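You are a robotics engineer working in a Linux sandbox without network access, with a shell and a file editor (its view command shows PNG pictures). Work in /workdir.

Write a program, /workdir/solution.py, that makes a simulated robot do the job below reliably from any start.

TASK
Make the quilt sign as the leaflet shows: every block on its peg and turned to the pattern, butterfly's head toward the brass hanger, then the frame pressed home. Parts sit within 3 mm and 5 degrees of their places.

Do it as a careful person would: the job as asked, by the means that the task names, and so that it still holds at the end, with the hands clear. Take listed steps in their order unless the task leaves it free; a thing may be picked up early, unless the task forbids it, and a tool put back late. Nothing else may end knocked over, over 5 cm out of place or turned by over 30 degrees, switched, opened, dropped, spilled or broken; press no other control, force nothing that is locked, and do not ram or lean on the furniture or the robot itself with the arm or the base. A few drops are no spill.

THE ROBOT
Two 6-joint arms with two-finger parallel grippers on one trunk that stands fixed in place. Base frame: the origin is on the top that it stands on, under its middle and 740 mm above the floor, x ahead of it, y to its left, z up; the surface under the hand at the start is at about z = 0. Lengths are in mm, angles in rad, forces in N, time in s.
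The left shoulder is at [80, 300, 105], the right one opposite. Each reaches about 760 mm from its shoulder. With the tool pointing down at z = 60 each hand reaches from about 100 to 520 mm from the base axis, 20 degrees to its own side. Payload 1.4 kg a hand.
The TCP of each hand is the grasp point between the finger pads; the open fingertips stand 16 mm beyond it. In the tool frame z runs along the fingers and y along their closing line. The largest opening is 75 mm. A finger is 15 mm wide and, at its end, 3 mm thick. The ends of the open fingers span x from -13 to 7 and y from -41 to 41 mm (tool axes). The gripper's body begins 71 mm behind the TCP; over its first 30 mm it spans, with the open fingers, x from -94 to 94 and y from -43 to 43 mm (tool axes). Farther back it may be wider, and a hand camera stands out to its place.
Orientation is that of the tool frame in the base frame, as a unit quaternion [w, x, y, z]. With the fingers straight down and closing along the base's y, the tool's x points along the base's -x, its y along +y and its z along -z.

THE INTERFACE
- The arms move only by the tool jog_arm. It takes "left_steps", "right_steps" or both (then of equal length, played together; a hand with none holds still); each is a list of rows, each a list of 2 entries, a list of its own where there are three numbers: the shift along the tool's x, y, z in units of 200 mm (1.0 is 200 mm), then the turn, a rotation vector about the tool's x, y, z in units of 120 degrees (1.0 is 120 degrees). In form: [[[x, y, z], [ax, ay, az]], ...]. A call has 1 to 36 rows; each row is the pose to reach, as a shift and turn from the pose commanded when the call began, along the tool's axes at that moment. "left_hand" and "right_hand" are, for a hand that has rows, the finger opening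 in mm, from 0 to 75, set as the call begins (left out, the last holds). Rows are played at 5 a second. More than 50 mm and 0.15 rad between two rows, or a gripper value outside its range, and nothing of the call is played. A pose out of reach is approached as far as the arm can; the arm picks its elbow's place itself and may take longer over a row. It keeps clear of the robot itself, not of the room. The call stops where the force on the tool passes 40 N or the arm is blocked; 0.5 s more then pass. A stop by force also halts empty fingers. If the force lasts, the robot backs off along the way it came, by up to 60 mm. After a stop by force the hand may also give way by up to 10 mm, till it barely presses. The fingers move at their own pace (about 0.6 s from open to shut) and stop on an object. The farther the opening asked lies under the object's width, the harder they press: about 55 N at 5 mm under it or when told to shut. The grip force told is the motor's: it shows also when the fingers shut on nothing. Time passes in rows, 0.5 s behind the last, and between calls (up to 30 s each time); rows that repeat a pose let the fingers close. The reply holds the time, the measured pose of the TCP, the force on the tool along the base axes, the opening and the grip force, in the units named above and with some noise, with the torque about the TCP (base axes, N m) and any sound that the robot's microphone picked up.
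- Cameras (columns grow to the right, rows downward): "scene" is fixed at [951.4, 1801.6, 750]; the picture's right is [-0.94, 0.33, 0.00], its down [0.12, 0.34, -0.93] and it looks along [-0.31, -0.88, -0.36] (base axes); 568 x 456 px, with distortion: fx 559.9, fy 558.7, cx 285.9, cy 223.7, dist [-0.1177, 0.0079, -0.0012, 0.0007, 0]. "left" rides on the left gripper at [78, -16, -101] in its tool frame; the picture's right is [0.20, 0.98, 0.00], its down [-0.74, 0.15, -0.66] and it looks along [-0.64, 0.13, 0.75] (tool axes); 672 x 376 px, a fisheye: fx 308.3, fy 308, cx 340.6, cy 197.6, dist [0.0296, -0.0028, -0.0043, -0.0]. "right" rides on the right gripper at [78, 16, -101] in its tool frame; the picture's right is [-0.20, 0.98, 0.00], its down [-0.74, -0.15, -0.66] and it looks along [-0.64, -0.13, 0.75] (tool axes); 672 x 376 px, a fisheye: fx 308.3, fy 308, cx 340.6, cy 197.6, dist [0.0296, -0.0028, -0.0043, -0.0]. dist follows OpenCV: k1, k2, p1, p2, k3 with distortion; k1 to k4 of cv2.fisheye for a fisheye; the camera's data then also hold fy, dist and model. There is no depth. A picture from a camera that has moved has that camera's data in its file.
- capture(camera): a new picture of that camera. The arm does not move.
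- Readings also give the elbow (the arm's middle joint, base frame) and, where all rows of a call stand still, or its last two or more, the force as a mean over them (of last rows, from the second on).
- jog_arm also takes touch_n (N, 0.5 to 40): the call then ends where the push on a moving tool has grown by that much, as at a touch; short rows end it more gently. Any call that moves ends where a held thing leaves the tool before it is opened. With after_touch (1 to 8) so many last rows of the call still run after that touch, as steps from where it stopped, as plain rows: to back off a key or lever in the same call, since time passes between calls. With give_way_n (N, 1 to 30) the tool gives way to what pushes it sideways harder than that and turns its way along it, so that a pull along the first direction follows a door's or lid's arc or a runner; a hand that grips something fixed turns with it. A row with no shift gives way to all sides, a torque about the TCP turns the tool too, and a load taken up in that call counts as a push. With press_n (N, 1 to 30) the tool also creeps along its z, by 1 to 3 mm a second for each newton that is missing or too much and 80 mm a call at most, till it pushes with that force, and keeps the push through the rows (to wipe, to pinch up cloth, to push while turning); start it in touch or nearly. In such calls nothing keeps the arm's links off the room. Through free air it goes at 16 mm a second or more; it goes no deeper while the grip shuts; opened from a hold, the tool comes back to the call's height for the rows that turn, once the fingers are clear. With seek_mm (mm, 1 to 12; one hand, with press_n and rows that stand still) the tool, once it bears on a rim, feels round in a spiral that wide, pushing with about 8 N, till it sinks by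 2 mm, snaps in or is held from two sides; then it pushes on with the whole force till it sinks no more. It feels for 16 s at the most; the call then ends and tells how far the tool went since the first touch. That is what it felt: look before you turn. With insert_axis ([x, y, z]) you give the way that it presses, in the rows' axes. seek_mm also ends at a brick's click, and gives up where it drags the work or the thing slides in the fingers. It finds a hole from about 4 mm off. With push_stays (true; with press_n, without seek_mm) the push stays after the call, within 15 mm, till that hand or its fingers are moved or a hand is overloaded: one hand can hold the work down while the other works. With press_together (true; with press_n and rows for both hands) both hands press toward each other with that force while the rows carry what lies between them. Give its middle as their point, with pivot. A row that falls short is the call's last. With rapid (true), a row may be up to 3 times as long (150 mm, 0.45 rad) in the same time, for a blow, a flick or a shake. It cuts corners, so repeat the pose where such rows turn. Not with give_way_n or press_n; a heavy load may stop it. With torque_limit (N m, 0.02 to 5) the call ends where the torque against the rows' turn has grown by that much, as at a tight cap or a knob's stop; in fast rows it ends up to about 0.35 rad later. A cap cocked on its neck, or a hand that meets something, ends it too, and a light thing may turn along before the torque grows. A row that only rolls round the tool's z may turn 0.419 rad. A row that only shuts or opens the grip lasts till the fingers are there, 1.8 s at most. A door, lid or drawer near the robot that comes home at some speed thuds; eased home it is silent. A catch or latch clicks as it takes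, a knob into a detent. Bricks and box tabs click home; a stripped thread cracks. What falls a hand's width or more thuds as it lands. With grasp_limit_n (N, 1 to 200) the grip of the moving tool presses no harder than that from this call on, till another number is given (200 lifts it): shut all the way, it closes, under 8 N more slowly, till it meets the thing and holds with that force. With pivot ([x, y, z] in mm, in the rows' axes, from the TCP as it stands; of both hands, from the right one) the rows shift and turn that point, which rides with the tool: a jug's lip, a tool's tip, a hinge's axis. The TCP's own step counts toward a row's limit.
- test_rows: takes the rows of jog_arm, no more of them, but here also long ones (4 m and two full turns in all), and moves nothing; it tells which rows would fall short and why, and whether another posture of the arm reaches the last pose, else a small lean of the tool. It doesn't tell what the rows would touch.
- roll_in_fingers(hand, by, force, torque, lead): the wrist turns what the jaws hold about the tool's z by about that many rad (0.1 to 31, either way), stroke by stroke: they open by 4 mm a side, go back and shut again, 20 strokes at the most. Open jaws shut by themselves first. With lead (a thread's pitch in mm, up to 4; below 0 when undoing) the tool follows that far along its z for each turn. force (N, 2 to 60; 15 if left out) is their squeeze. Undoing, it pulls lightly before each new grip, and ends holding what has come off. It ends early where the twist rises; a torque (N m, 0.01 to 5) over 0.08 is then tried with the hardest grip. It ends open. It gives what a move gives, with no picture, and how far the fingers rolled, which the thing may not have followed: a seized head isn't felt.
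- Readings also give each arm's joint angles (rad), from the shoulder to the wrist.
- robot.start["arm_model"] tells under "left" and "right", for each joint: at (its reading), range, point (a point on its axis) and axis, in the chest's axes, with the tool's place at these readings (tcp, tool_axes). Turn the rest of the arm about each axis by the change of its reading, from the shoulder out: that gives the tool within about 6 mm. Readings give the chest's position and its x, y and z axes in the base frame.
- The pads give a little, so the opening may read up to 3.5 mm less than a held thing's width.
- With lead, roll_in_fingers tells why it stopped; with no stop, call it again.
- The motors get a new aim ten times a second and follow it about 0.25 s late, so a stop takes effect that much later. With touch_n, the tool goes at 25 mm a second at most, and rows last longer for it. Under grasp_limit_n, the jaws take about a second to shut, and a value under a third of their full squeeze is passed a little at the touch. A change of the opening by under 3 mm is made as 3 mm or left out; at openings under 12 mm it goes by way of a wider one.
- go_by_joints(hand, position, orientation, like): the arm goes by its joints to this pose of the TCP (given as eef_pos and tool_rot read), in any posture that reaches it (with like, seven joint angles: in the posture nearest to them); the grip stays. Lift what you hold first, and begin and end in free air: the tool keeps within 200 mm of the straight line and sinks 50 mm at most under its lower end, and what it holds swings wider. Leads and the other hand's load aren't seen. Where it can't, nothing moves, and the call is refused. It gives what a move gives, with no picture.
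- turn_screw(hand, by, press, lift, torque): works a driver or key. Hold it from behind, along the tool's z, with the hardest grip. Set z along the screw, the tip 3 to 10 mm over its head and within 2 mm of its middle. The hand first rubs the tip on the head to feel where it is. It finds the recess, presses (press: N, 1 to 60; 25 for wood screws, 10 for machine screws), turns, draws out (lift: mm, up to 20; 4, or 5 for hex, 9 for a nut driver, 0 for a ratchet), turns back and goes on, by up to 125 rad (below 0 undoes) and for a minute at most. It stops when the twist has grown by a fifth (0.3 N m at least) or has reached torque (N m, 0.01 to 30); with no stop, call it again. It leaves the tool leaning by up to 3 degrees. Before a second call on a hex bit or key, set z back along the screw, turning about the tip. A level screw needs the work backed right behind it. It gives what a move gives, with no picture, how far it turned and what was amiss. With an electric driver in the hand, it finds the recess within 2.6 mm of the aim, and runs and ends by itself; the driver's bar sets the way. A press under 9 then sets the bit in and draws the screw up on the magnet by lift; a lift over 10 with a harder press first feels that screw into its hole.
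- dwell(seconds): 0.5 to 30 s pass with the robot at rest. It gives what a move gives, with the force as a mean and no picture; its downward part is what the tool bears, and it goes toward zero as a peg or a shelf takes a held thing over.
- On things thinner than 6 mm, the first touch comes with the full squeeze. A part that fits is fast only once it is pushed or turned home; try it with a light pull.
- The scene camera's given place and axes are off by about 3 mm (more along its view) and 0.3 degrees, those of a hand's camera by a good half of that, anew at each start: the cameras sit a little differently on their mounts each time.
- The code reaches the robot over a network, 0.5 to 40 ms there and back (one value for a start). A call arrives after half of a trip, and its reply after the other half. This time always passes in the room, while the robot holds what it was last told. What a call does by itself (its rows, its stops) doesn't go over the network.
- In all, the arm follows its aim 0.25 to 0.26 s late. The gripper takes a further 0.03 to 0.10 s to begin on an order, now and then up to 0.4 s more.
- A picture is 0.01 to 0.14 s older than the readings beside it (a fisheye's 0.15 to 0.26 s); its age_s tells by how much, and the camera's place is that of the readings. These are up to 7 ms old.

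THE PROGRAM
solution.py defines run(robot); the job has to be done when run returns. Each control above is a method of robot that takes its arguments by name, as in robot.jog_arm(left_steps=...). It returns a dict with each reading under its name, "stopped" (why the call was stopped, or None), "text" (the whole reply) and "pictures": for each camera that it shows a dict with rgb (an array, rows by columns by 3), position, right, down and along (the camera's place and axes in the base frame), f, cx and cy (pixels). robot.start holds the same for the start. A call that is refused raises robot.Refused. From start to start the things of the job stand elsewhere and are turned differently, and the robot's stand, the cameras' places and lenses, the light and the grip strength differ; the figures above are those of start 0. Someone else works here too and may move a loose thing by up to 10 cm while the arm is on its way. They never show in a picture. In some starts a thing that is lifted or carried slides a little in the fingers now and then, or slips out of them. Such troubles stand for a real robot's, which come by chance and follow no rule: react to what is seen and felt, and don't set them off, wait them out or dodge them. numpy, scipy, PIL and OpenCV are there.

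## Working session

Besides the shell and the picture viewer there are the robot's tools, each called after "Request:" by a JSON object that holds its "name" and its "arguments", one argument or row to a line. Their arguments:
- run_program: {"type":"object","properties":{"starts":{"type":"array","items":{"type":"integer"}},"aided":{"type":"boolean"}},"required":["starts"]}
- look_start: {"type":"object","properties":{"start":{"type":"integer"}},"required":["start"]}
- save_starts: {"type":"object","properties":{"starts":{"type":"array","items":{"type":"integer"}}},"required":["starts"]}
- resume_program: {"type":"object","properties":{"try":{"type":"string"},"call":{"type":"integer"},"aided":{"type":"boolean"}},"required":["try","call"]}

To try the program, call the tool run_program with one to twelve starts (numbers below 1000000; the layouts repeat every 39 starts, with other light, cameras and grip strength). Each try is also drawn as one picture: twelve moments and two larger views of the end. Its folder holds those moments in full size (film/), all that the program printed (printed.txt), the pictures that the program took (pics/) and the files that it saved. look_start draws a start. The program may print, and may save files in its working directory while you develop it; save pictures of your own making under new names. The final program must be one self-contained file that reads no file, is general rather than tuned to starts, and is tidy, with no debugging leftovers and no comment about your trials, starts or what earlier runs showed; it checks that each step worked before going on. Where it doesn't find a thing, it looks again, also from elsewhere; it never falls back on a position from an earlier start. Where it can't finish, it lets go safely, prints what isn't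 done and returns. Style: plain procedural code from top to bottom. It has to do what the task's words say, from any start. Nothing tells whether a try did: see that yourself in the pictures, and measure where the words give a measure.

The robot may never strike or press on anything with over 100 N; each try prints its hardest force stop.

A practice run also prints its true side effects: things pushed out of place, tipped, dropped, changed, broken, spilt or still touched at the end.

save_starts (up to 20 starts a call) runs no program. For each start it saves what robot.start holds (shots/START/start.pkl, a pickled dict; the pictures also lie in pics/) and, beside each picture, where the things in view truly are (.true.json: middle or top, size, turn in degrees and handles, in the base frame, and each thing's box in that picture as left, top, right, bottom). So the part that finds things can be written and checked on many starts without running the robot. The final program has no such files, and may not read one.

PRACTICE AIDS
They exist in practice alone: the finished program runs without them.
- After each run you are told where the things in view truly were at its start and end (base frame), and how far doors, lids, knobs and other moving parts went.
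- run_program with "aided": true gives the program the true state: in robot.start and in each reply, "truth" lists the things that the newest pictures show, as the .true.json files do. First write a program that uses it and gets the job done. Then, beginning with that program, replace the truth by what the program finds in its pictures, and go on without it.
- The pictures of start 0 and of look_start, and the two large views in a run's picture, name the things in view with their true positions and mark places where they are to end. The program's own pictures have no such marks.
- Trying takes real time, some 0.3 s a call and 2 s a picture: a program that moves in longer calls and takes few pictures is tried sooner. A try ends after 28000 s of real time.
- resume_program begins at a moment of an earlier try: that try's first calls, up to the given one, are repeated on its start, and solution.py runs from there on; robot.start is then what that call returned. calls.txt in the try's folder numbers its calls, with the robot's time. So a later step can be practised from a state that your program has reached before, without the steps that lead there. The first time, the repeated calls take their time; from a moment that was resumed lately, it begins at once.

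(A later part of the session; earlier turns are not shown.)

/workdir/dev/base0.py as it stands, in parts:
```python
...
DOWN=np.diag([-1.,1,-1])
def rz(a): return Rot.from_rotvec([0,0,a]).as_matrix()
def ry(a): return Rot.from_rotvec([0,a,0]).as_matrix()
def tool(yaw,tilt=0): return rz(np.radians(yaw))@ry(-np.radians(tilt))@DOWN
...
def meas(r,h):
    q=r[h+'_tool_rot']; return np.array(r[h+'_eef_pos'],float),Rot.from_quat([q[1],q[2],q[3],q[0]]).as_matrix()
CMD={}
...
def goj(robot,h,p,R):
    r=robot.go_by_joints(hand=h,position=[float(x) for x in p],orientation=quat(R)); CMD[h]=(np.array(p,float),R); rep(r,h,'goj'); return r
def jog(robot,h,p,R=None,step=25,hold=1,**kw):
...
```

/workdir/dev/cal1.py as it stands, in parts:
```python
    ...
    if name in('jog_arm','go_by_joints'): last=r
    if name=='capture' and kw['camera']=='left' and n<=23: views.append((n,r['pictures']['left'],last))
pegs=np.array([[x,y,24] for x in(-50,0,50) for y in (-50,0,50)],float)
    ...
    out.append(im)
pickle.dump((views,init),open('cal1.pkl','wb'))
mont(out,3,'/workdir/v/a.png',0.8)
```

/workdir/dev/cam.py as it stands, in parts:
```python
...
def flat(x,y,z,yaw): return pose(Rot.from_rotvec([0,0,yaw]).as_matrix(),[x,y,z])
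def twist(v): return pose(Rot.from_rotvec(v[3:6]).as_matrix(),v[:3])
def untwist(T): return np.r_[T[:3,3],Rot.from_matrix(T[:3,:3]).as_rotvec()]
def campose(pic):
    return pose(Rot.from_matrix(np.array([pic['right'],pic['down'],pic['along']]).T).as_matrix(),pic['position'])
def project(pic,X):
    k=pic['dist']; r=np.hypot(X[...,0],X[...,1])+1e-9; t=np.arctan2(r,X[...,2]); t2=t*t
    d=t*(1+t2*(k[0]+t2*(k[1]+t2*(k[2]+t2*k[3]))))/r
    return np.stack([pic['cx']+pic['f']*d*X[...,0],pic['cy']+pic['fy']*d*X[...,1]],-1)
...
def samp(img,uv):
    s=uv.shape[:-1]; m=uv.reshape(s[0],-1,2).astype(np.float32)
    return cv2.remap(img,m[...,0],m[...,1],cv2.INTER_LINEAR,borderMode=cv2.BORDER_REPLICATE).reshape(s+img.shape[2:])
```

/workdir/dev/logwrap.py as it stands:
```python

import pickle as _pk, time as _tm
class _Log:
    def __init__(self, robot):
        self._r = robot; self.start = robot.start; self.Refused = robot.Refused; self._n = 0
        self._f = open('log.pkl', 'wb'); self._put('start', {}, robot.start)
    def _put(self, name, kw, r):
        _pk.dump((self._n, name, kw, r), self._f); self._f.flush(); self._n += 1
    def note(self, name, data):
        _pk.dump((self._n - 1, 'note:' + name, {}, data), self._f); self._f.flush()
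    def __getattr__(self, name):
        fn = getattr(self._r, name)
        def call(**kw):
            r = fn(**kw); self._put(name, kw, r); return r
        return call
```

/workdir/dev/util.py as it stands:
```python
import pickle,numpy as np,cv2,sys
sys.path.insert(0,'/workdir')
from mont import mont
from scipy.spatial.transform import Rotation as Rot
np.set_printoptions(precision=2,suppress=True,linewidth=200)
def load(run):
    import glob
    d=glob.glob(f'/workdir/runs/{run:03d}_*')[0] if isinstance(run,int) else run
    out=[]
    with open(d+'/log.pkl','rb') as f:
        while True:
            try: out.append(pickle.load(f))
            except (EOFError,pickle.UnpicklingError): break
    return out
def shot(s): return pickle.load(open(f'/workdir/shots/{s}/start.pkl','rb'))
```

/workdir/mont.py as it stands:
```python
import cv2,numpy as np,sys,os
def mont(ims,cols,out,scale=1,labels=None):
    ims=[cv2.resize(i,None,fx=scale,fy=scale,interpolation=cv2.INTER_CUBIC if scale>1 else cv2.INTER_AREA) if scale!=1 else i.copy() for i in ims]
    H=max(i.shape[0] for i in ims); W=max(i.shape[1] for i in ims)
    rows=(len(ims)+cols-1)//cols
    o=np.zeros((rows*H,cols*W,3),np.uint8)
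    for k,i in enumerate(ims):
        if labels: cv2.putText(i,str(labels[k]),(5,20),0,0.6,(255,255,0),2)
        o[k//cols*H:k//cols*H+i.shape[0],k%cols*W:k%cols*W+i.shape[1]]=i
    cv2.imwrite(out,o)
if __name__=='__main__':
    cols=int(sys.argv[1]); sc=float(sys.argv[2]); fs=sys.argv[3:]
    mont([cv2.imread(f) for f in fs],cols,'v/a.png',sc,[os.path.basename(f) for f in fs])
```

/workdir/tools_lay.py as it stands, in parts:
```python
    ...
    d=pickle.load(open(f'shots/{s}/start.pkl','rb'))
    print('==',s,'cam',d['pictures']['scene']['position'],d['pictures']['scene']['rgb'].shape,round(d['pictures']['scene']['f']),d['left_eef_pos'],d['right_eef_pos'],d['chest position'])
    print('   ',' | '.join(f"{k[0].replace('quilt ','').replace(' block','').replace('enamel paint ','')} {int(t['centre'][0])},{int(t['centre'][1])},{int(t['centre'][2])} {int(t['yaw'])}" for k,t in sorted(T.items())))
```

View /workdir/v/a.png

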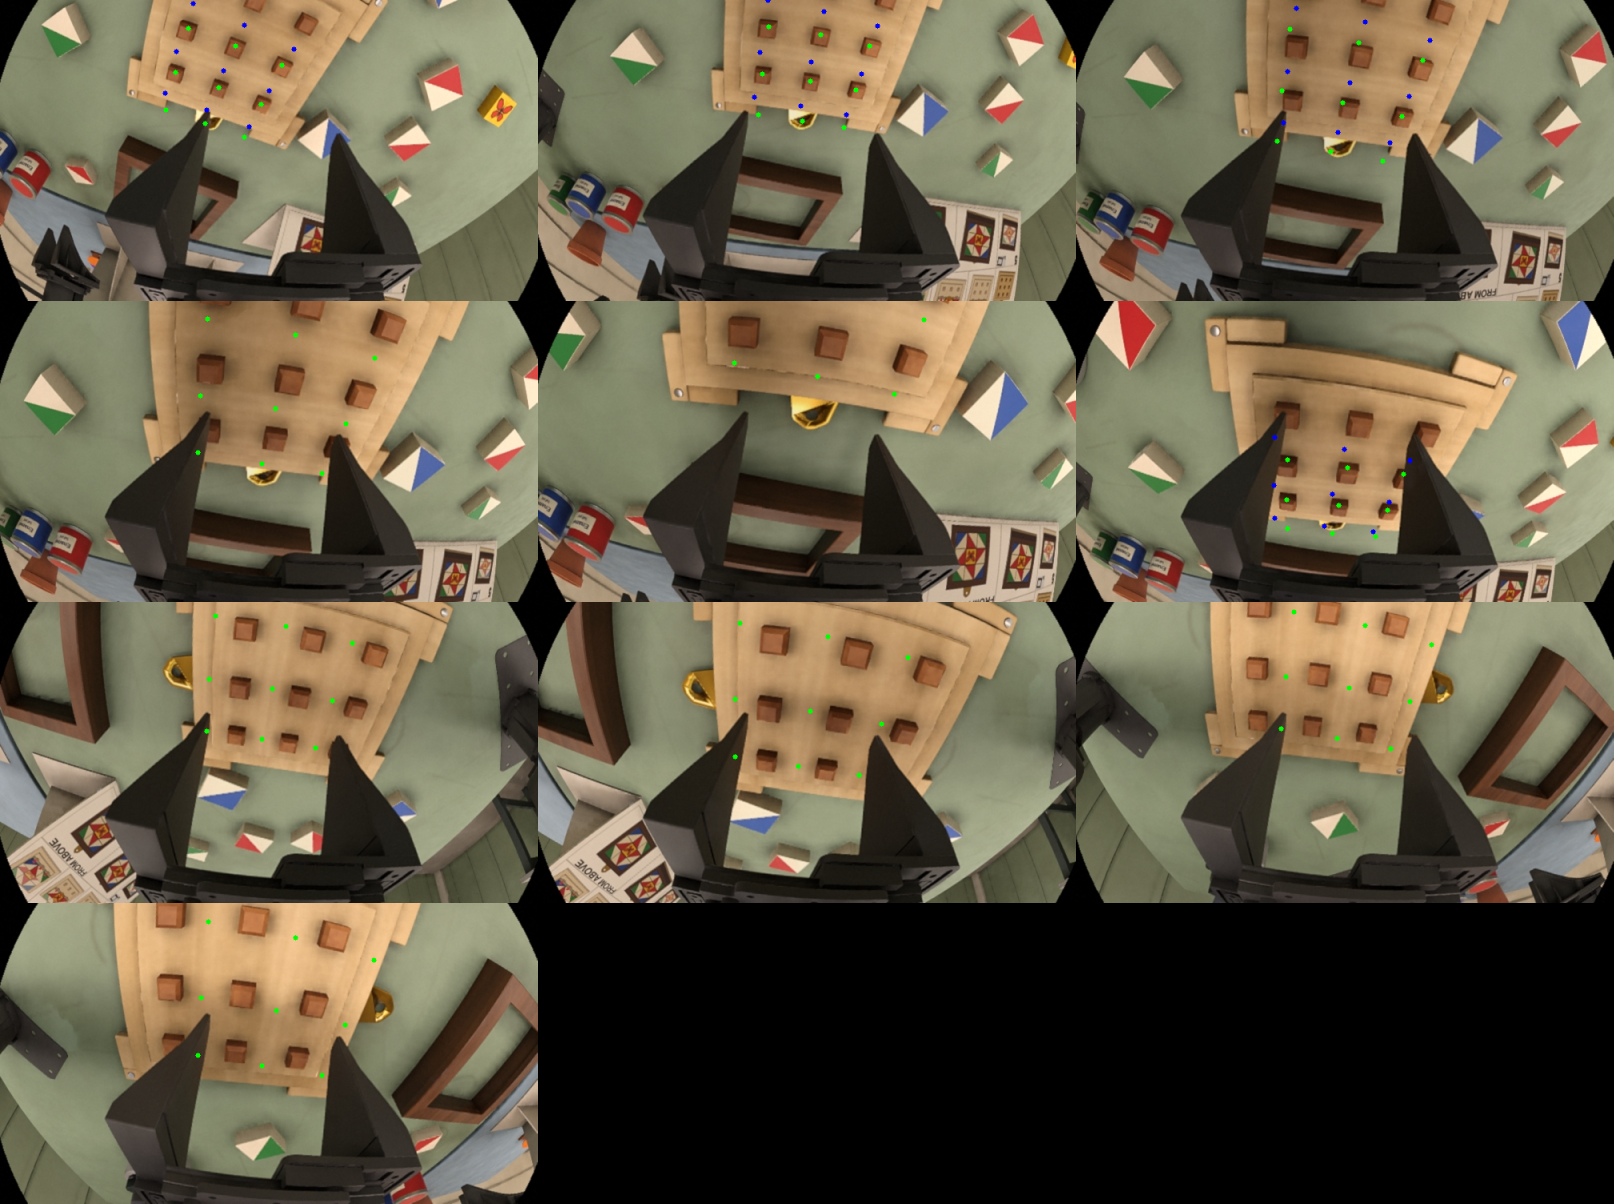

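```bash
cd /workdir/dev; sed -i 's/^B=flat.*/B=flat(298,127,0,np.radians(-135))@flat(0,-16,0,0)/' cal1.py; python3 cal1.py
cat > cal2.py <<'E'
from util import *; from cam import *
from scipy.optimize import least_squares
from scipy.ndimage import gaussian_filter1d
views,init=pickle.load(open('cal1.pkl','rb'))
B=flat(298,127,0,np.radians(-135))@flat(0,-16,0,0)
names=['pitch','w','wt','zc','hf','hb','f','fb','ztop']
G=np.array([50,7.5,5.5,25,16,12,73,74,28.])
def edges(G):
    pitch,w,wt,zc,hf,hb,f,fb,zt=G; E=[]
    for k in range(4):
        Q=flat(0,0,0,k*np.pi/2)
        def add(a,b,n1,n2,n,kind,o=(0,0,0),t0=0.2):
            for t in np.linspace(t0,1-t0,n):
                E.append((app(Q,np.array(a)*(1-t)+np.array(b)*t)+o,Q[:3,:3]@(np.array(b,float)-a),Q[:3,:3]@n1,Q[:3,:3]@n2,kind))
        add([93,-55,hb],[93,55,hb],[0,0,1],[1,0,0],25,0,t0=0)
        add([f,-f,hf],[f,f,hf],[0,0,1],[1,0,0],25,1,t0=0.03)
        for x in(-1,0,1):
            for y in(-1,0,1):
                o=np.array([x*pitch,y*pitch,0]); ch=np.array([zt-zc,0,w-wt]); ch2=np.array([0,zt-zc,w-wt])
                add([w,-w,hf],[w,w,hf],[1,0,0],[0,0,-1],4,2,o)
                add([w,-w,zc],[w,w,zc],[1,0,0],ch,4,3,o)
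                add([wt,-wt,zt],[wt,wt,zt],[0,0,1],ch,4,4,o)
                add([w,w,hf],[w,w,zc],[1,0,0],[0,1,0],2,5,o,0.3)
    return [np.array(x,float) for x in zip(*E)]
def measure(pic,T,G,R):
    X,D,N1,N2,K=edges(G); c=inv(T)[:3,3]; v=c-X; v/=np.linalg.norm(v,axis=1)[:,None]
    a=(N1*v).sum(1)/np.linalg.norm(N1,axis=1); b=(N2*v).sum(1)/np.linalg.norm(N2,axis=1)
    vis=np.where(K<=1,True,(a*b<0)&(np.minimum(abs(a),abs(b))>0.05))
    vis&=~((K==1)&(b<0.2))
    vis|=(K==4)&(b>0.5)
    uv=project(pic,app(T,X)); t=project(pic,app(T,X+0.01*D))-uv; t/=np.linalg.norm(t,axis=1)[:,None]; n=np.c_[-t[:,1],t[:,0]]
    s=np.arange(-R-2,R+2.01,0.25); img=pic['rgb'].astype(np.float32)
    pr=sum(samp(img,uv[:,None]+s[None,:,None]*n[:,None]+k*t[:,None]) for k in(-1,0,1))/3
    g=np.linalg.norm(gaussian_filter1d(pr,3,axis=1,order=1),axis=2)*4
    gg=g*np.exp(-0.5*(s/(R))**2)[None]; gg[:,:8]=0; gg[:,-8:]=0
    pk=(g>np.roll(g,1,1))&(g>=np.roll(g,-1,1)); i=(gg*pk).argmax(1).clip(1,len(s)-2); r=np.arange(len(i))
    o=s[i]+0.25*0.5*(g[r,i-1]-g[r,i+1])/(g[r,i-1]-2*g[r,i]+g[r,i+1]-1e-9)
    dark=cv2.dilate((cv2.GaussianBlur(img,(0,0),1).max(2)<52).astype(np.uint8),np.ones((9,9))).astype(np.float32)
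    ok=vis&(g[r,i]>np.where(K==4,5,12))&(uv[:,1]>4)&(uv[:,1]<330)&(uv[:,0]>50)&(uv[:,0]<620)&(samp(dark,uv[:,None])[:,0]<0.1)&(abs(o)<R)
    return np.flatnonzero(ok),uv[ok]+o[ok,None]*n[ok],n[ok],K[ok]
Ts=[init[n] for n,_,_ in views]
for R in (4,3,3,2,2,1.5):
    M=[measure(p,T,G,R) for (n,p,_),T in zip(views,Ts)]
    def res(v):
        g=G+np.r_[v[:8],0]; X=edges(g)[0]; out=[v[:8]/5]
        for k,((n,p,_),T,(i,uv,nn,K)) in enumerate(zip(views,Ts,M)):
            out.append(((project(p,app(T@twist(v[8+6*k:14+6*k]*[1,1,1,.01,.01,.01]),X[i]))-uv)*nn).sum(1))
        return np.concatenate(out)
    s=least_squares(res,np.zeros(8+6*len(views)),loss='cauchy',f_scale=0.4,max_nfev=8)
    G=G+np.r_[s.x[:8],0]; Ts=[T@twist(s.x[8+6*k:14+6*k]*[1,1,1,.01,.01,.01]) for k,T in enumerate(Ts)]
    print(dict(zip(names,G.round(2).tolist())),np.median(abs(s.fun)))
out=[]
for (n,p,rd),T,(i,uv,nn,K) in zip(views,Ts,M):
    C=B@inv(T); C0=campose(p); tcp=np.array(rd['left_eef_pos']); E=C@inv(C0)
    print(n,'tcp err',app(E,tcp)-tcp,'rot',np.degrees(untwist(E)[3:]),'in cam',np.degrees(untwist(inv(C0)@C)[3:]),rd['left_joint angles'])
    im=cv2.resize(p['rgb'][...,::-1],None,fx=3,fy=3,interpolation=cv2.INTER_CUBIC)
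    for q in project(p,app(T,edges(G)[0][i])): cv2.circle(im,tuple(int(a*3+1.5) for a in q),1,(0,255,0),-1)
    out.append(im[:700,400:1700])
mont([out[5],out[7]],1,'/workdir/v/a.png')
E
time python3 cal2.py
```

```text
2 6 6 [ 1.16 -0.5   8.08] [ 3.28  1.52 -1.68] 0.9538357389815952
4 6 6 [4.91 0.54 7.81] [ 3.36  0.95 -2.16] 0.9771180217064757
6 6 6 [4.58 1.6  6.73] [ 3.22  0.79 -2.03] 0.9377865712103962
8 5 5 [5.32 2.39 6.28] [ 3.27  0.49 -2.17] 0.9521806881899131
10 3 3 [ 6.54 -3.14  2.24] [ 1.16  0.27 -2.79] 0.8130166640524189
12 8 7 [5.77 3.68 6.63] [ 3.43  0.88 -2.16] 1.6947420294434892
14 8 8 [-3.61  5.68 14.36] [ 1.68  3.2  -0.31] 1.436320499263833
16 8 8 [-4.69  5.23 13.78] [ 1.54  3.29 -0.22] 1.3783251336334943
19 6 6 [-1.82 -8.12  5.02] [ 0.78 -1.04 -3.51] 1.0206581921262325
21 7 7 [-3.53 -5.49  4.07] [ 1.64 -0.66 -2.64] 2.3451782307142253
{'pitch': 50.43, 'w': 8.18, 'wt': 5.65, 'zc': 25.47, 'hf': 17.17, 'hb': 16.05, 'f': 72.88, 'fb': 74.0, 'ztop': 28.0} 0.21656198609442823
{'pitch': 49.09, 'w': 8.01, 'wt': 5.56, 'zc': 25.07, 'hf': 17.0, 'hb': 11.5, 'f': 75.14, 'fb': 74.0, 'ztop': 28.0} 0.10391379060910083
{'pitch': 49.11, 'w': 8.02, 'wt': 5.54, 'zc': 25.13, 'hf': 17.05, 'hb': 11.6, 'f': 75.16, 'fb': 74.0, 'ztop': 28.0} 0.09478996661590348
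{'pitch': 49.11, 'w': 8.02, 'wt': 5.54, 'zc': 25.14, 'hf': 17.06, 'hb': 11.6, 'f': 75.16, 'fb': 74.0, 'ztop': 28.0} 0.09483636855745833
{'pitch': 49.11, 'w': 8.02, 'wt': 5.54, 'zc': 25.14, 'hf': 17.06, 'hb': 11.6, 'f': 75.16, 'fb': 74.0, 'ztop': 28.0} 0.09522721820044966
{'pitch': 49.11, 'w': 8.02, 'wt': 5.54, 'zc': 25.14, 'hf': 17.06, 'hb': 11.6, 'f': 75.16, 'fb': 74.0, 'ztop': 28.0} 0.09510400461226196
2 tcp err [-0.88 -5.31  3.02] rot [-0.98 -3.44 -2.08] in cam [-3.54 -1.34  1.66] [0.466, 0.164, 0.0, 1.553, 1.407, 1.559, -0.049]
4 tcp err [-2.57 -5.79  1.83] rot [-1.36 -3.15 -2.05] in cam [-3.37 -0.98  1.92] [0.641, 0.25, 0.0, 1.44, 1.442, 1.56, -0.131]
6 tcp err [-2.42 -5.21  1.47] rot [-1.26 -3.06 -2.02] in cam [-3.24 -0.92  1.92] [0.642, 0.248, 0.0, 1.628, 1.262, 1.56, -0.129]
8 tcp err [-2.39 -5.05  1.48] rot [-1.28 -3.03 -2.05] in cam [-3.22 -0.96  1.93] [0.648, 0.265, 0.0, 1.77, 1.1, 1.56, -0.127]
10 tcp err [-2.27 -5.33  1.26] rot [-1.34 -2.99 -2.17] in cam [-3.21 -1.08  1.98] [0.667, 0.543, 0.0, 1.386, 1.197, 1.56, -0.119]
12 tcp err [-3.08 -5.89  1.4 ] rot [-1.28 -3.06 -2.39] in cam [-3.25 -1.14  2.21] [0.611, -0.012, 0.0, 2.108, 1.049, 1.562, -0.168]
14 tcp err [-3.73 -7.8   2.84] rot [-0.67 -3.22 -2.45] in cam [-1.22 -3.91 -0.12] [0.487, 0.119, 0.0, 1.799, 1.216, 1.564, 1.258]
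16 tcp err [-3.68 -7.6   2.99] rot [-0.64 -3.18 -2.41] in cam [-1.22 -3.85 -0.12] [0.485, 0.147, 0.0, 1.913, 1.077, 1.564, 1.26]
19 tcp err [-0.4  -7.56  4.3 ] rot [-1.7  -2.65 -2.07] in cam [0.01 1.01 3.63] [0.775, 0.089, 0.0, 1.838, 1.227, 1.567, -1.567]
21 tcp err [-0.38 -7.55  4.55] rot [-1.68 -2.68 -2.04] in cam [0.02 1.04 3.62] [0.775, 0.091, 0.0, 1.972, 1.079, 1.567, -1.567]
real	0m23.794s
user	0m26.573s
sys	0m0.204s
```

View /workdir/v/a.png

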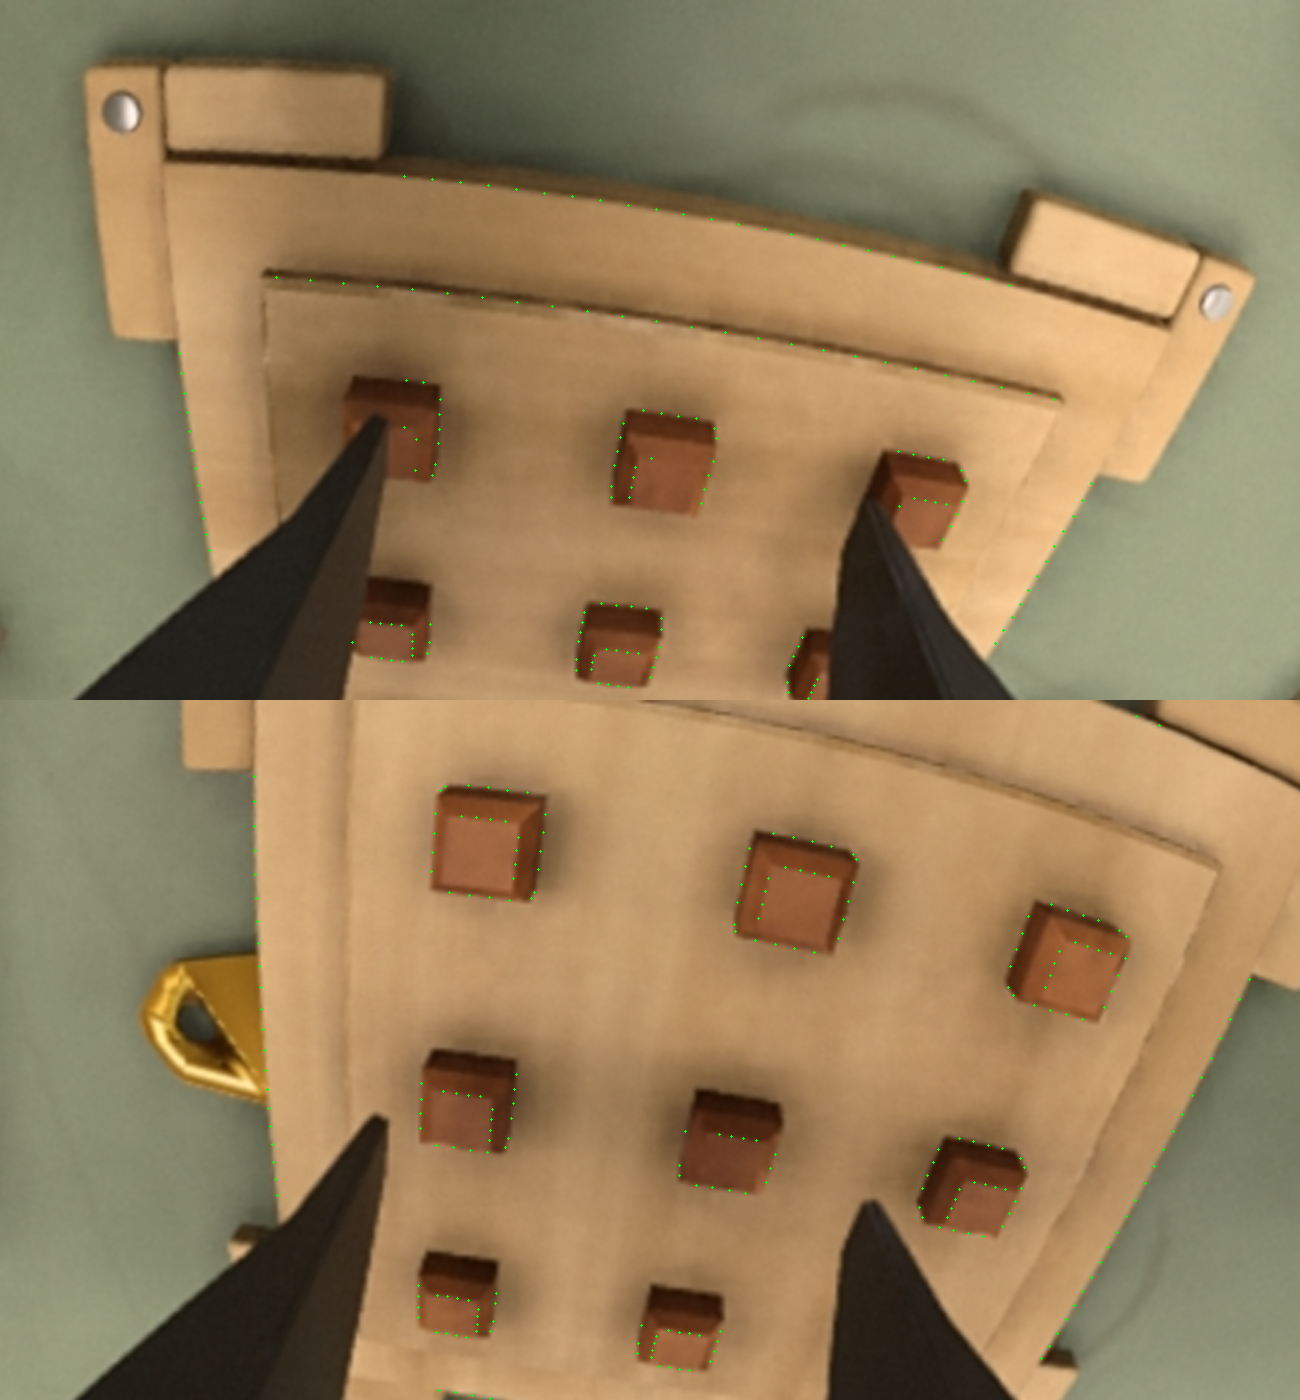

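```bash
cd /workdir; cat > dev/kin0.py <<'E'
def rx(a): return Rot.from_rotvec([a,0,0]).as_matrix()
def fkq(h,q):
    s=1 if h=='left' else -1
    A=rz(-s*q[0]); p=np.array([60,300*s,104.9])+A@[20,0,0]
    A=A@ry(q[1]); p=p+A@[0,0,264]
    A=A@ry(q[2]-np.pi/2); p=p+A@[245,0,60]
    A=A@ry(q[3]-np.pi/2); p=p+A@[0,0,-74]
    A=A@rx(s*(q[4]-np.pi/2))@rz(s*q[5])@DOWN
    return p+A@[44,0,166.25],A
def ikq(h,p,R):
    s=1 if h=='left' else -1
    W=p-R@[44,0,166.25]-[60,300*s,104.9]; az=np.arctan2(W[1],W[0]); M=rz(-az)@R@DOWN
    pit=np.arctan2(M[0,2],M[2,2]); lat=np.arcsin(-M[1,2]); roll=np.arctan2(M[1,0],M[1,1])
    r=np.hypot(W[0],W[1])-20+74*np.sin(pit); z=W[2]+74*np.cos(pit); d=np.hypot(r,z); l2=np.hypot(245,60)
    q2=np.arctan2(r,z)-np.arccos((264**2+d*d-l2*l2)/(2*264*d)); q3=np.pi-np.arccos((264**2+l2*l2-d*d)/(2*264*l2))+np.arctan2(60,245)
    return np.array([-s*az,q2,q3,pit+np.pi-q2-q3,np.pi/2+s*lat,s*roll])
def qm(r,h): return np.delete(r[h+'_joint angles'],2)
def jq(robot,h,qs,**kw):
    P,Q=CMD[h]; rows=[]
    for q in qs:
        p,R=fkq(h,q); rows.append([(Q.T@(p-P)/200).tolist(),(Rot.from_matrix(Q.T@R).as_rotvec()/np.radians(120)).tolist()])
    r=robot.jog_arm(**{h+'_steps':rows},**kw); CMD[h]=(p,R)
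    print('jq',r['clock'],'err mrad',((qm(r,h)-q)*1000).round(0),'pos',meas(r,h)[0]-p,'F',r[h+'_ft_force'],r['stopped'] or '')
    return r
E
cat > dev/e2.py <<'E'
def run(robot):
    robot=_Log(robot); h='left'
    p=np.array([320,100,90.]); R=tool(-45)
    r=goj(robot,h,p,R); q0=ikq(h,p,R); print(q0,qm(r,h),fkq(h,qm(r,h))[0]-meas(r,h)[0])
    r=robot.dwell(seconds=1); print(((qm(r,h)-q0)*1000).round(0))
    sg=np.array([1,1,-1,1,1,1.])
    for k in list(range(0,6))+list(range(6,-6,-1))+list(range(-6,1)):
        print(k,end=' '); jq(robot,h,[q0+sg*0.005*k]*2)
    print('dither')
    for t in range(3):
        jq(robot,h,[q0+np.random.randn(6)*0.02]*2)
        jq(robot,h,[q0+sg*np.array([.015,.02,.02,.025,.025,.03])*a for a in (1,1,-.8,-.8,.6,.6,-.45,-.45,.3,.3,-.15,-.15,0,0)])
    r=jog(robot,h,[330,60,130],tool(0))
    r=goj(robot,'right',[300,-90,110],tool(75,45)); robot.capture(camera='right'); robot.capture(camera='left')
    for g in (48,20,0):
        r=jog(robot,h,[330,60,130],tool(0),left_hand=g,hold=5); robot.capture(camera='left')
    robot.capture(camera='right')
    r=jog(robot,h,[330,40,130],tool(-100),left_hand=48); robot.capture(camera='right')
    r=jog(robot,h,[330,40,130],tool(-100),left_hand=0,hold=5); robot.capture(camera='right')
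    r=jog(robot,h,[330,60,130],tool(-55),left_hand=48); robot.capture(camera='right')
E
cat dev/base0.py dev/logwrap.py dev/kin0.py dev/e2.py > solution.py
```

```text
(no output)
```

Request:
{"name": "run_program", "arguments": {
  "starts": [0]
}}

```text
start 0: the program ran to its end; ended at 54 s after 50 calls; force stops 0; side effects: none; picture: runs/005_start0/film.png
truly, at the start (base frame, mm): blue quilt block middle [269.0, 356.0, 10.0], turned -164.0 degrees; red quilt block middle [396.0, 350.0, 10.0], turned 106.0 degrees; green quilt block middle [601.0, 285.0, 10.0], turned -148.0 degrees; red quilt block middle [85.0, 94.0, 10.0], turned -2.0 degrees; butterfly block middle [455.0, 459.0, 10.0], turned 55.0 degrees; red quilt block middle [364.0, -226.0, 10.0], turned 65.0 degrees; green quilt block middle [174.0, -35.0, 10.0], turned -100.0 degrees; red quilt block middle [475.0, 305.0, 10.0], turned -60.0 degrees; blue quilt block middle [430.0, 192.0, 10.0], turned 26.0 degrees; quilt sign frame middle [472.0, -86.0, 17.0], turned -142.0 degrees; red enamel paint can middle [304.0, -346.0, 37.0], turned -136.0 degrees; quilt sign board middle [298.0, 127.0, 14.0], turned -135.0 degrees; blue enamel paint can middle [223.0, -400.0, 37.0], turned -148.0 degrees; green enamel paint can middle [173.0, -484.0, 37.0], turned -119.0 degrees; daisy spinner leaflet middle [743.0, -319.0, 133.0], turned 45.0 degrees; quilt sign leaflet middle [792.0, 160.0, 133.0], turned -140.0 degrees
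truly, at the end (base frame, mm): blue quilt block middle [269.0, 356.0, 10.0], turned -164.0 degrees; red quilt block middle [396.0, 350.0, 10.0], turned 106.0 degrees; green quilt block middle [601.0, 285.0, 10.0], turned -148.0 degrees; red quilt block middle [85.0, 94.0, 10.0], turned -2.0 degrees; butterfly block middle [455.0, 459.0, 10.0], turned 55.0 degrees; red quilt block middle [364.0, -226.0, 10.0], turned 65.0 degrees; green quilt block middle [174.0, -35.0, 10.0], turned -100.0 degrees; red quilt block middle [475.0, 305.0, 10.0], turned -60.0 degrees; blue quilt block middle [430.0, 192.0, 10.0], turned 26.0 degrees; quilt sign frame middle [472.0, -86.0, 17.0], turned -142.0 degrees; quilt sign board middle [298.0, 127.0, 14.0], turned -135.0 degrees; red enamel paint can middle [304.0, -346.0, 37.0], turned -136.0 degrees
mrad [  7.  20. -14.  18.  16.  10.] pos [-0.9   0.28 -2.08] F [2.0, -3.2, 1.8] 
-5 jq 20.9 err mrad [ 2. 15. -9. 12. 11.  5.] pos [ 0.01  0.6  -1.91] F [0.9, -2.0, -0.6] 
-4 jq 21.8 err mrad [-0. 10. -4.  7.  6.  1.] pos [-0.08  1.12 -1.85] F [0.5, -0.8, 0.8] 
-3 jq 22.7 err mrad [-2.  5.  1.  2.  3. -4.] pos [ 0.14  1.44 -1.48] F [-1.0, 0.5, -1.0] 
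-2 jq 23.6 err mrad [-5. -0.  3. -2. -2. -7.] pos [ 0.76  1.16 -0.62] F [-2.3, 2.2, -1.6] 
-1 jq 24.6 err mrad [-1. -5.  8. -8. -4. -8.] pos [-0.02  0.28 -0.06] F [-0.4, 1.1, 0.0] 
0 jq 25.5 err mrad [ -4. -10.  11.  -8.  -9.  -6.] pos [-0.8  0.5  0.5] F [-2.8, 1.9, -1.0] 
dither
jq 26.4 err mrad [-3. -4.  1.  6.  5. -1.] pos [-0.18  2.39  1.02] F [-1.8, 2.4, -0.7] 
jq 29.7 err mrad [ 1.  7. -6.  1.  5.  2.] pos [ 1.  -0.5 -0.7] F [0.4, -0.5, 0.8] 
jq 30.6 err mrad [ 8. 20.  9. 14.  7.  1.] pos [-5.15  1.86 -7.84] F [-2.9, 1.4, -2.3] 
jq 33.9 err mrad [-1.  2.  0. -3.  2.  1.] pos [ 0.6  0.  -0.2] F [1.0, -0.4, 0.8] 
jq 34.8 err mrad [  3. -11.   9.  -9. -12. -11.] pos [-1.41 -1.77  0.7 ] F [-2.4, 0.8, -0.3] 
jq 38.1 err mrad [-1.  2.  2. -3.  0.  1.] pos [-0.3  0.3 -1.3] F [-1.2, 1.1, -1.1] 
jog t 40.0 p [329.7  59.  131.7] err [-0.3 -1.   1.7] rot [-0.46 -0.46 -0.46] F [-3.6, 2.5, -2.2] gap 75.0 0.2 q [0.656, 0.485, 0.0, 1.19, 1.454, 1.571, 0.646] None []
goj t 41.4 p [301.6 -91.4 108.2] err [ 1.6 -1.4 -1.8] rot [-0.72  0.67 -0.6 ] F [5.3, 1.0, 2.3] gap 75.0 0.1 q [0.524, -0.216, 0.0, 2.203, 0.552, 1.058, -0.607] None []
jog t 43.3 p [329.9  59.  131.6] err [-0.1 -1.   1.6] rot [-0.46 -0.46 -0.46] F [-1.3, -0.9, -0.1] gap 48.0 0.0 q [0.654, 0.485, 0.0, 1.19, 1.454, 1.569, 0.646] None []
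jog t 45.2 p [329.9  58.9 131.6] err [-0.1 -1.1  1.6] rot [-0.46 -0.46 -0.46] F [-2.6, 1.0, -1.3] gap 20.0 0.2 q [0.656, 0.485, 0.0, 1.19, 1.454, 1.571, 0.648] None []
jog t 47.1 p [330.   59.  131.6] err [ 0.  -1.   1.6] rot [-0.46 -0.46 -0.46] F [-0.5, -1.0, -0.7] gap 0.0 42.1 q [0.654, 0.485, 0.0, 1.19, 1.454, 1.569, 0.648] None []
jog t 50.5 p [331.3  41.6 124.8] err [ 1.3  1.6 -5.2] rot [0.53 0.44 0.83] F [5.2, -6.3, 2.6] gap 48.2 0.0 q [0.852, 0.532, 0.0, 1.15, 1.471, 1.571, -0.88] None []
jog t 52.4 p [331.2  41.5 124.7] err [ 1.2  1.5 -5.3] rot [0.61 0.52 0.51] F [1.3, -1.4, -1.2] gap 0.0 40.5 q [0.852, 0.534, 0.0, 1.148, 1.473, 1.571, -0.885] None []
jog t 54.3 p [330.2  58.9 130. ] err [ 0.2 -1.1  0. ] rot [ 0.2  -0.11 -0.79] F [5.1, -3.9, 3.0] gap 47.7 0.2 q [0.756, 0.541, 0.0, 1.115, 1.485, 1.574, -0.218] None []
```

```bash
cd /workdir; head -28 runs/005_start0/printed.txt | cut -c1-200; P=runs/005_start0/pics; ls $P | grep png | tr '\n' ' '; python3 mont.py 3 1 $(ls $P/*.png | grep -v 000_)
```

```text
goj t 1.2 p [318.8  98.1  86.9] err [-1.2 -1.9 -3.1] rot [-0.16  0.81  0.59] F [-0.3, 0.5, -1.0] gap 75.0 0.0 q [0.67, 0.4, 0.0, 1.496, 1.255, 1.56, -0.105] None []
[ 0.67  0.39  1.5   1.26  1.57 -0.11] [ 0.67  0.4   1.5   1.25  1.56 -0.1 ] [ 0.14  0.35 -0.13]
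[  1.  11.  -1.   1. -11.   9.]
0 jq 3.6 err mrad [  1.  11.  -1.   1. -11.   9.] pos [-1.5 -2.2 -2.9] F [1.0, -0.3, -0.4] 
1 jq 4.5 err mrad [-1.  6.  4. -4. -7.  4.] pos [-0.58 -0.88 -2.64] F [0.5, -0.3, -0.1] 
2 jq 5.4 err mrad [ -4.   1.   9. -11. -12.  -1.] pos [-0.45 -0.67 -2.29] F [1.3, -0.6, 0.1] 
3 jq 6.3 err mrad [ -7.  -4.  14.  -9. -12.  -4.] pos [-0.42  1.25 -2.04] F [-4.0, 3.9, -2.5] 
4 jq 7.2 err mrad [ -7.  -9.  14. -12. -10.  -7.] pos [ 0.21  0.86 -0.39] F [-1.5, 1.7, -0.5] 
5 jq 8.2 err mrad [-10. -11.  10. -12. -13. -12.] pos [1.14 1.37 0.36] F [-2.6, 3.8, -1.3] 
6 jq 9.1 err mrad [-12. -14.  15. -15. -16. -15.] pos [0.57 1.28 0.51] F [-3.4, 2.0, -0.9] 
5 jq 10.0 err mrad [ -5.  -9.  10. -10. -11. -10.] pos [-0.06  0.47  0.26] F [-3.1, 3.7, -1.4] 
4 jq 10.9 err mrad [-2. -4.  3. -4. -6. -5.] pos [-0.29 -0.14  0.31] F [-0.3, 0.5, -1.0] 
3 jq 11.8 err mrad [-0.  1. -2.  1. -3.  0.] pos [-0.12 -0.35 -0.04] F [-0.2, -1.6, -0.4] 
2 jq 12.7 err mrad [ 5.  6. -7.  6.  2.  5.] pos [-0.75 -1.17 -0.29] F [0.9, -1.2, 0.7] 
1 jq 13.6 err mrad [ 6.  9. -3.  4.  5.  8.] pos [-0.88 -0.68 -1.84] F [0.6, -1.8, 0.6] 
0 jq 14.5 err mrad [ 3. 14. -8.  9.  5.  9.] pos [-0.6  0.1 -2.3] F [2.9, -3.0, 1.0] 
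-1 jq 15.4 err mrad [ 4. 14. -6.  9.  8.  7.] pos [-1.12  0.28 -2.16] F [2.8, -2.2, 0.5] 
-2 jq 16.4 err mrad [  7.  17. -11.  12.  13.  12.] pos [-0.94 -0.44 -2.62] F [3.3, -2.9, 0.5] 
-3 jq 17.3 err mrad [  7.  19. -15.  12.  10.  14.] pos [-0.66 -1.06 -2.18] F [3.0, -1.5, 0.9] 
-4 jq 18.2 err mrad [  5.  20. -14.  14.  15.   8.] pos [-0.08  0.32 -2.45] F [2.7, -1.8, 0.2] 
-5 jq 19.1 err mrad [  3.  18. -12.  13.  11.  12.] pos [-0.59  0.4  -1.91] F [2.9, -2.2, 1.1] 
-6 jq 20.0 err mrad [  7.  20. -14.  18.  16.  10.] pos [-0.9   0.28 -2.08] F [2.0, -3.2, 1.8] 
-5 jq 20.9 err mrad [ 2. 15. -9. 12. 11.  5.] pos [ 0.01  0.6  -1.91] F [0.9, -2.0, -0.6] 
-4 jq 21.8 err mrad [-0. 10. -4.  7.  6.  1.] pos [-0.08  1.12 -1.85] F [0.5, -0.8, 0.8] 
-3 jq 22.7 err mrad [-2.  5.  1.  2.  3. -4.] pos [ 0.14  1.44 -1.48] F [-1.0, 0.5, -1.0] 
-2 jq 23.6 err mrad [-5. -0.  3. -2. -2. -7.] pos [ 0.76  1.16 -0.62] F [-2.3, 2.2, -1.6] 
-1 jq 24.6 err mrad [-1. -5.  8. -8. -4. -8.] pos [-0.02  0.28 -0.06] F [-0.4, 1.1, 0.0] 
0 jq 25.5 err mrad [ -4. -10.  11.  -8.  -9.  -6.] pos [-0.8  0.5  0.5] F [-2.8, 1.9, -1.0] 
000_left.png 000_right.png 000_scene.png 043_right.png 044_left.png 046_left.png 049_left.png 051_left.png 052_right.png 055_right.png 057_right.png 059_right.png 
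```

View /workdir/v/a.png

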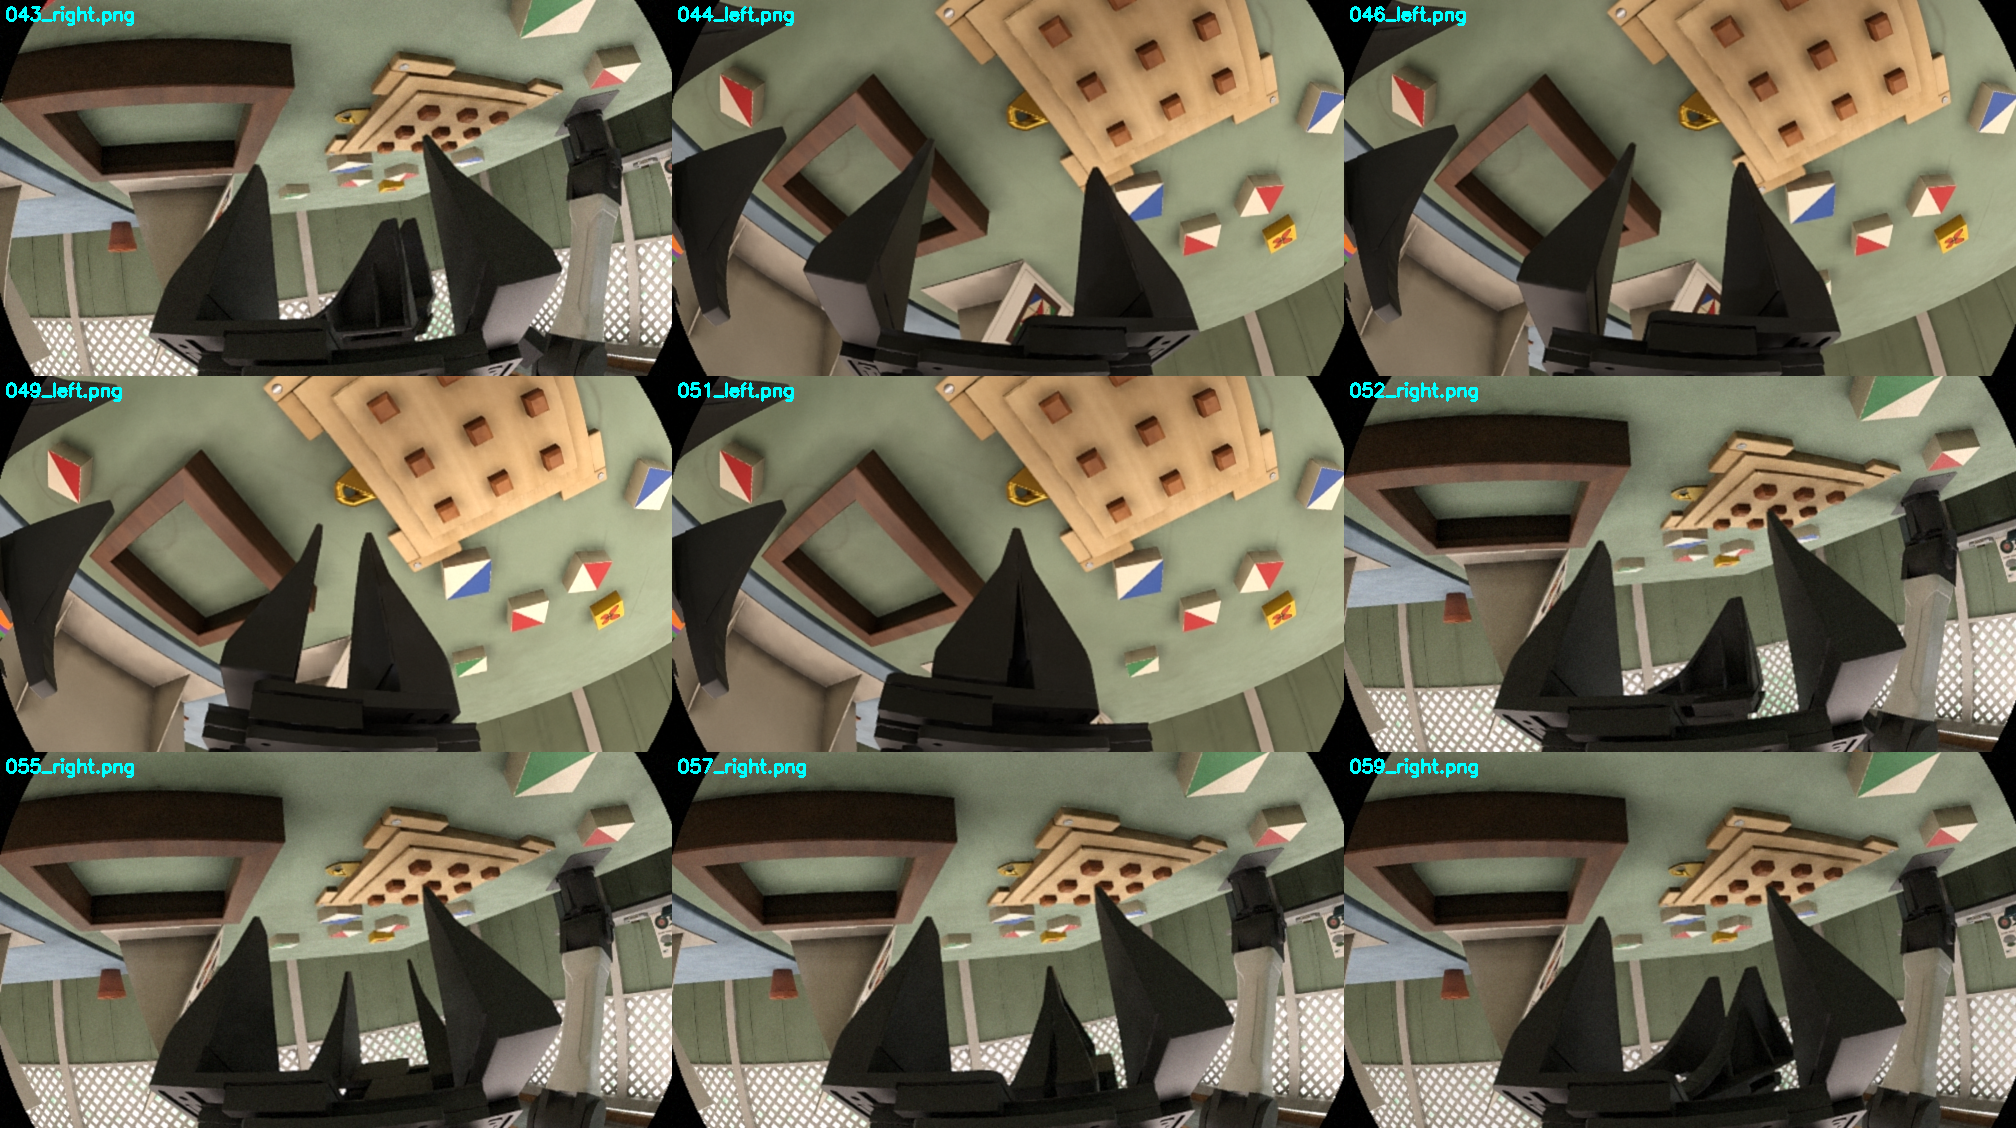

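```bash
cd /workdir/dev; cat > fing.py <<'E'
from util import *; from cam import *
L=load(5); ims=[]
for n,name,kw,r in L:
    if name=='capture':
        p=list(r['pictures'].values())[0]; im=(255*(p['rgb']/255.)**0.55).astype(np.uint8)[...,::-1]
        ims.append((kw['camera'],im))
def grid(im,x0,y0,x1,y1,k):
    o=cv2.resize(im[y0:y1,x0:x1],None,fx=k,fy=k,interpolation=cv2.INTER_CUBIC)
    for x in range((x0+19)//20*20,x1,20):
        cv2.putText(o,str(x),((x-x0)*k-10,12),0,0.4,(0,0,255),1)
        for y in range((y0+19)//20*20,y1,20): cv2.circle(o,(int((x-x0+.5)*k),int((y-y0+.5)*k)),1,(0,255,255),-1)
    for y in range((y0+19)//20*20,y1,20): cv2.putText(o,str(y),(0,(y-y0)*k+5),0,0.4,(0,0,255),1)
    return o
a=[grid(ims[i][1],120,125,540,376,2) for i in (1,2,3,4)]
b=[grid(ims[i][1],280,170,480,376,3) for i in (5,6,8)]
mont(a,2,'/workdir/v/a.png'); A=cv2.imread('/workdir/v/a.png'); Bm=np.hstack(b)
o=np.zeros((A.shape[0]+Bm.shape[0],1800,3),np.uint8); o[:A.shape[0],:A.shape[1]]=A; o[A.shape[0]:]=Bm; cv2.imwrite('/workdir/v/a.png',o)
E
python3 fing.py
```

```text
(no output)
```

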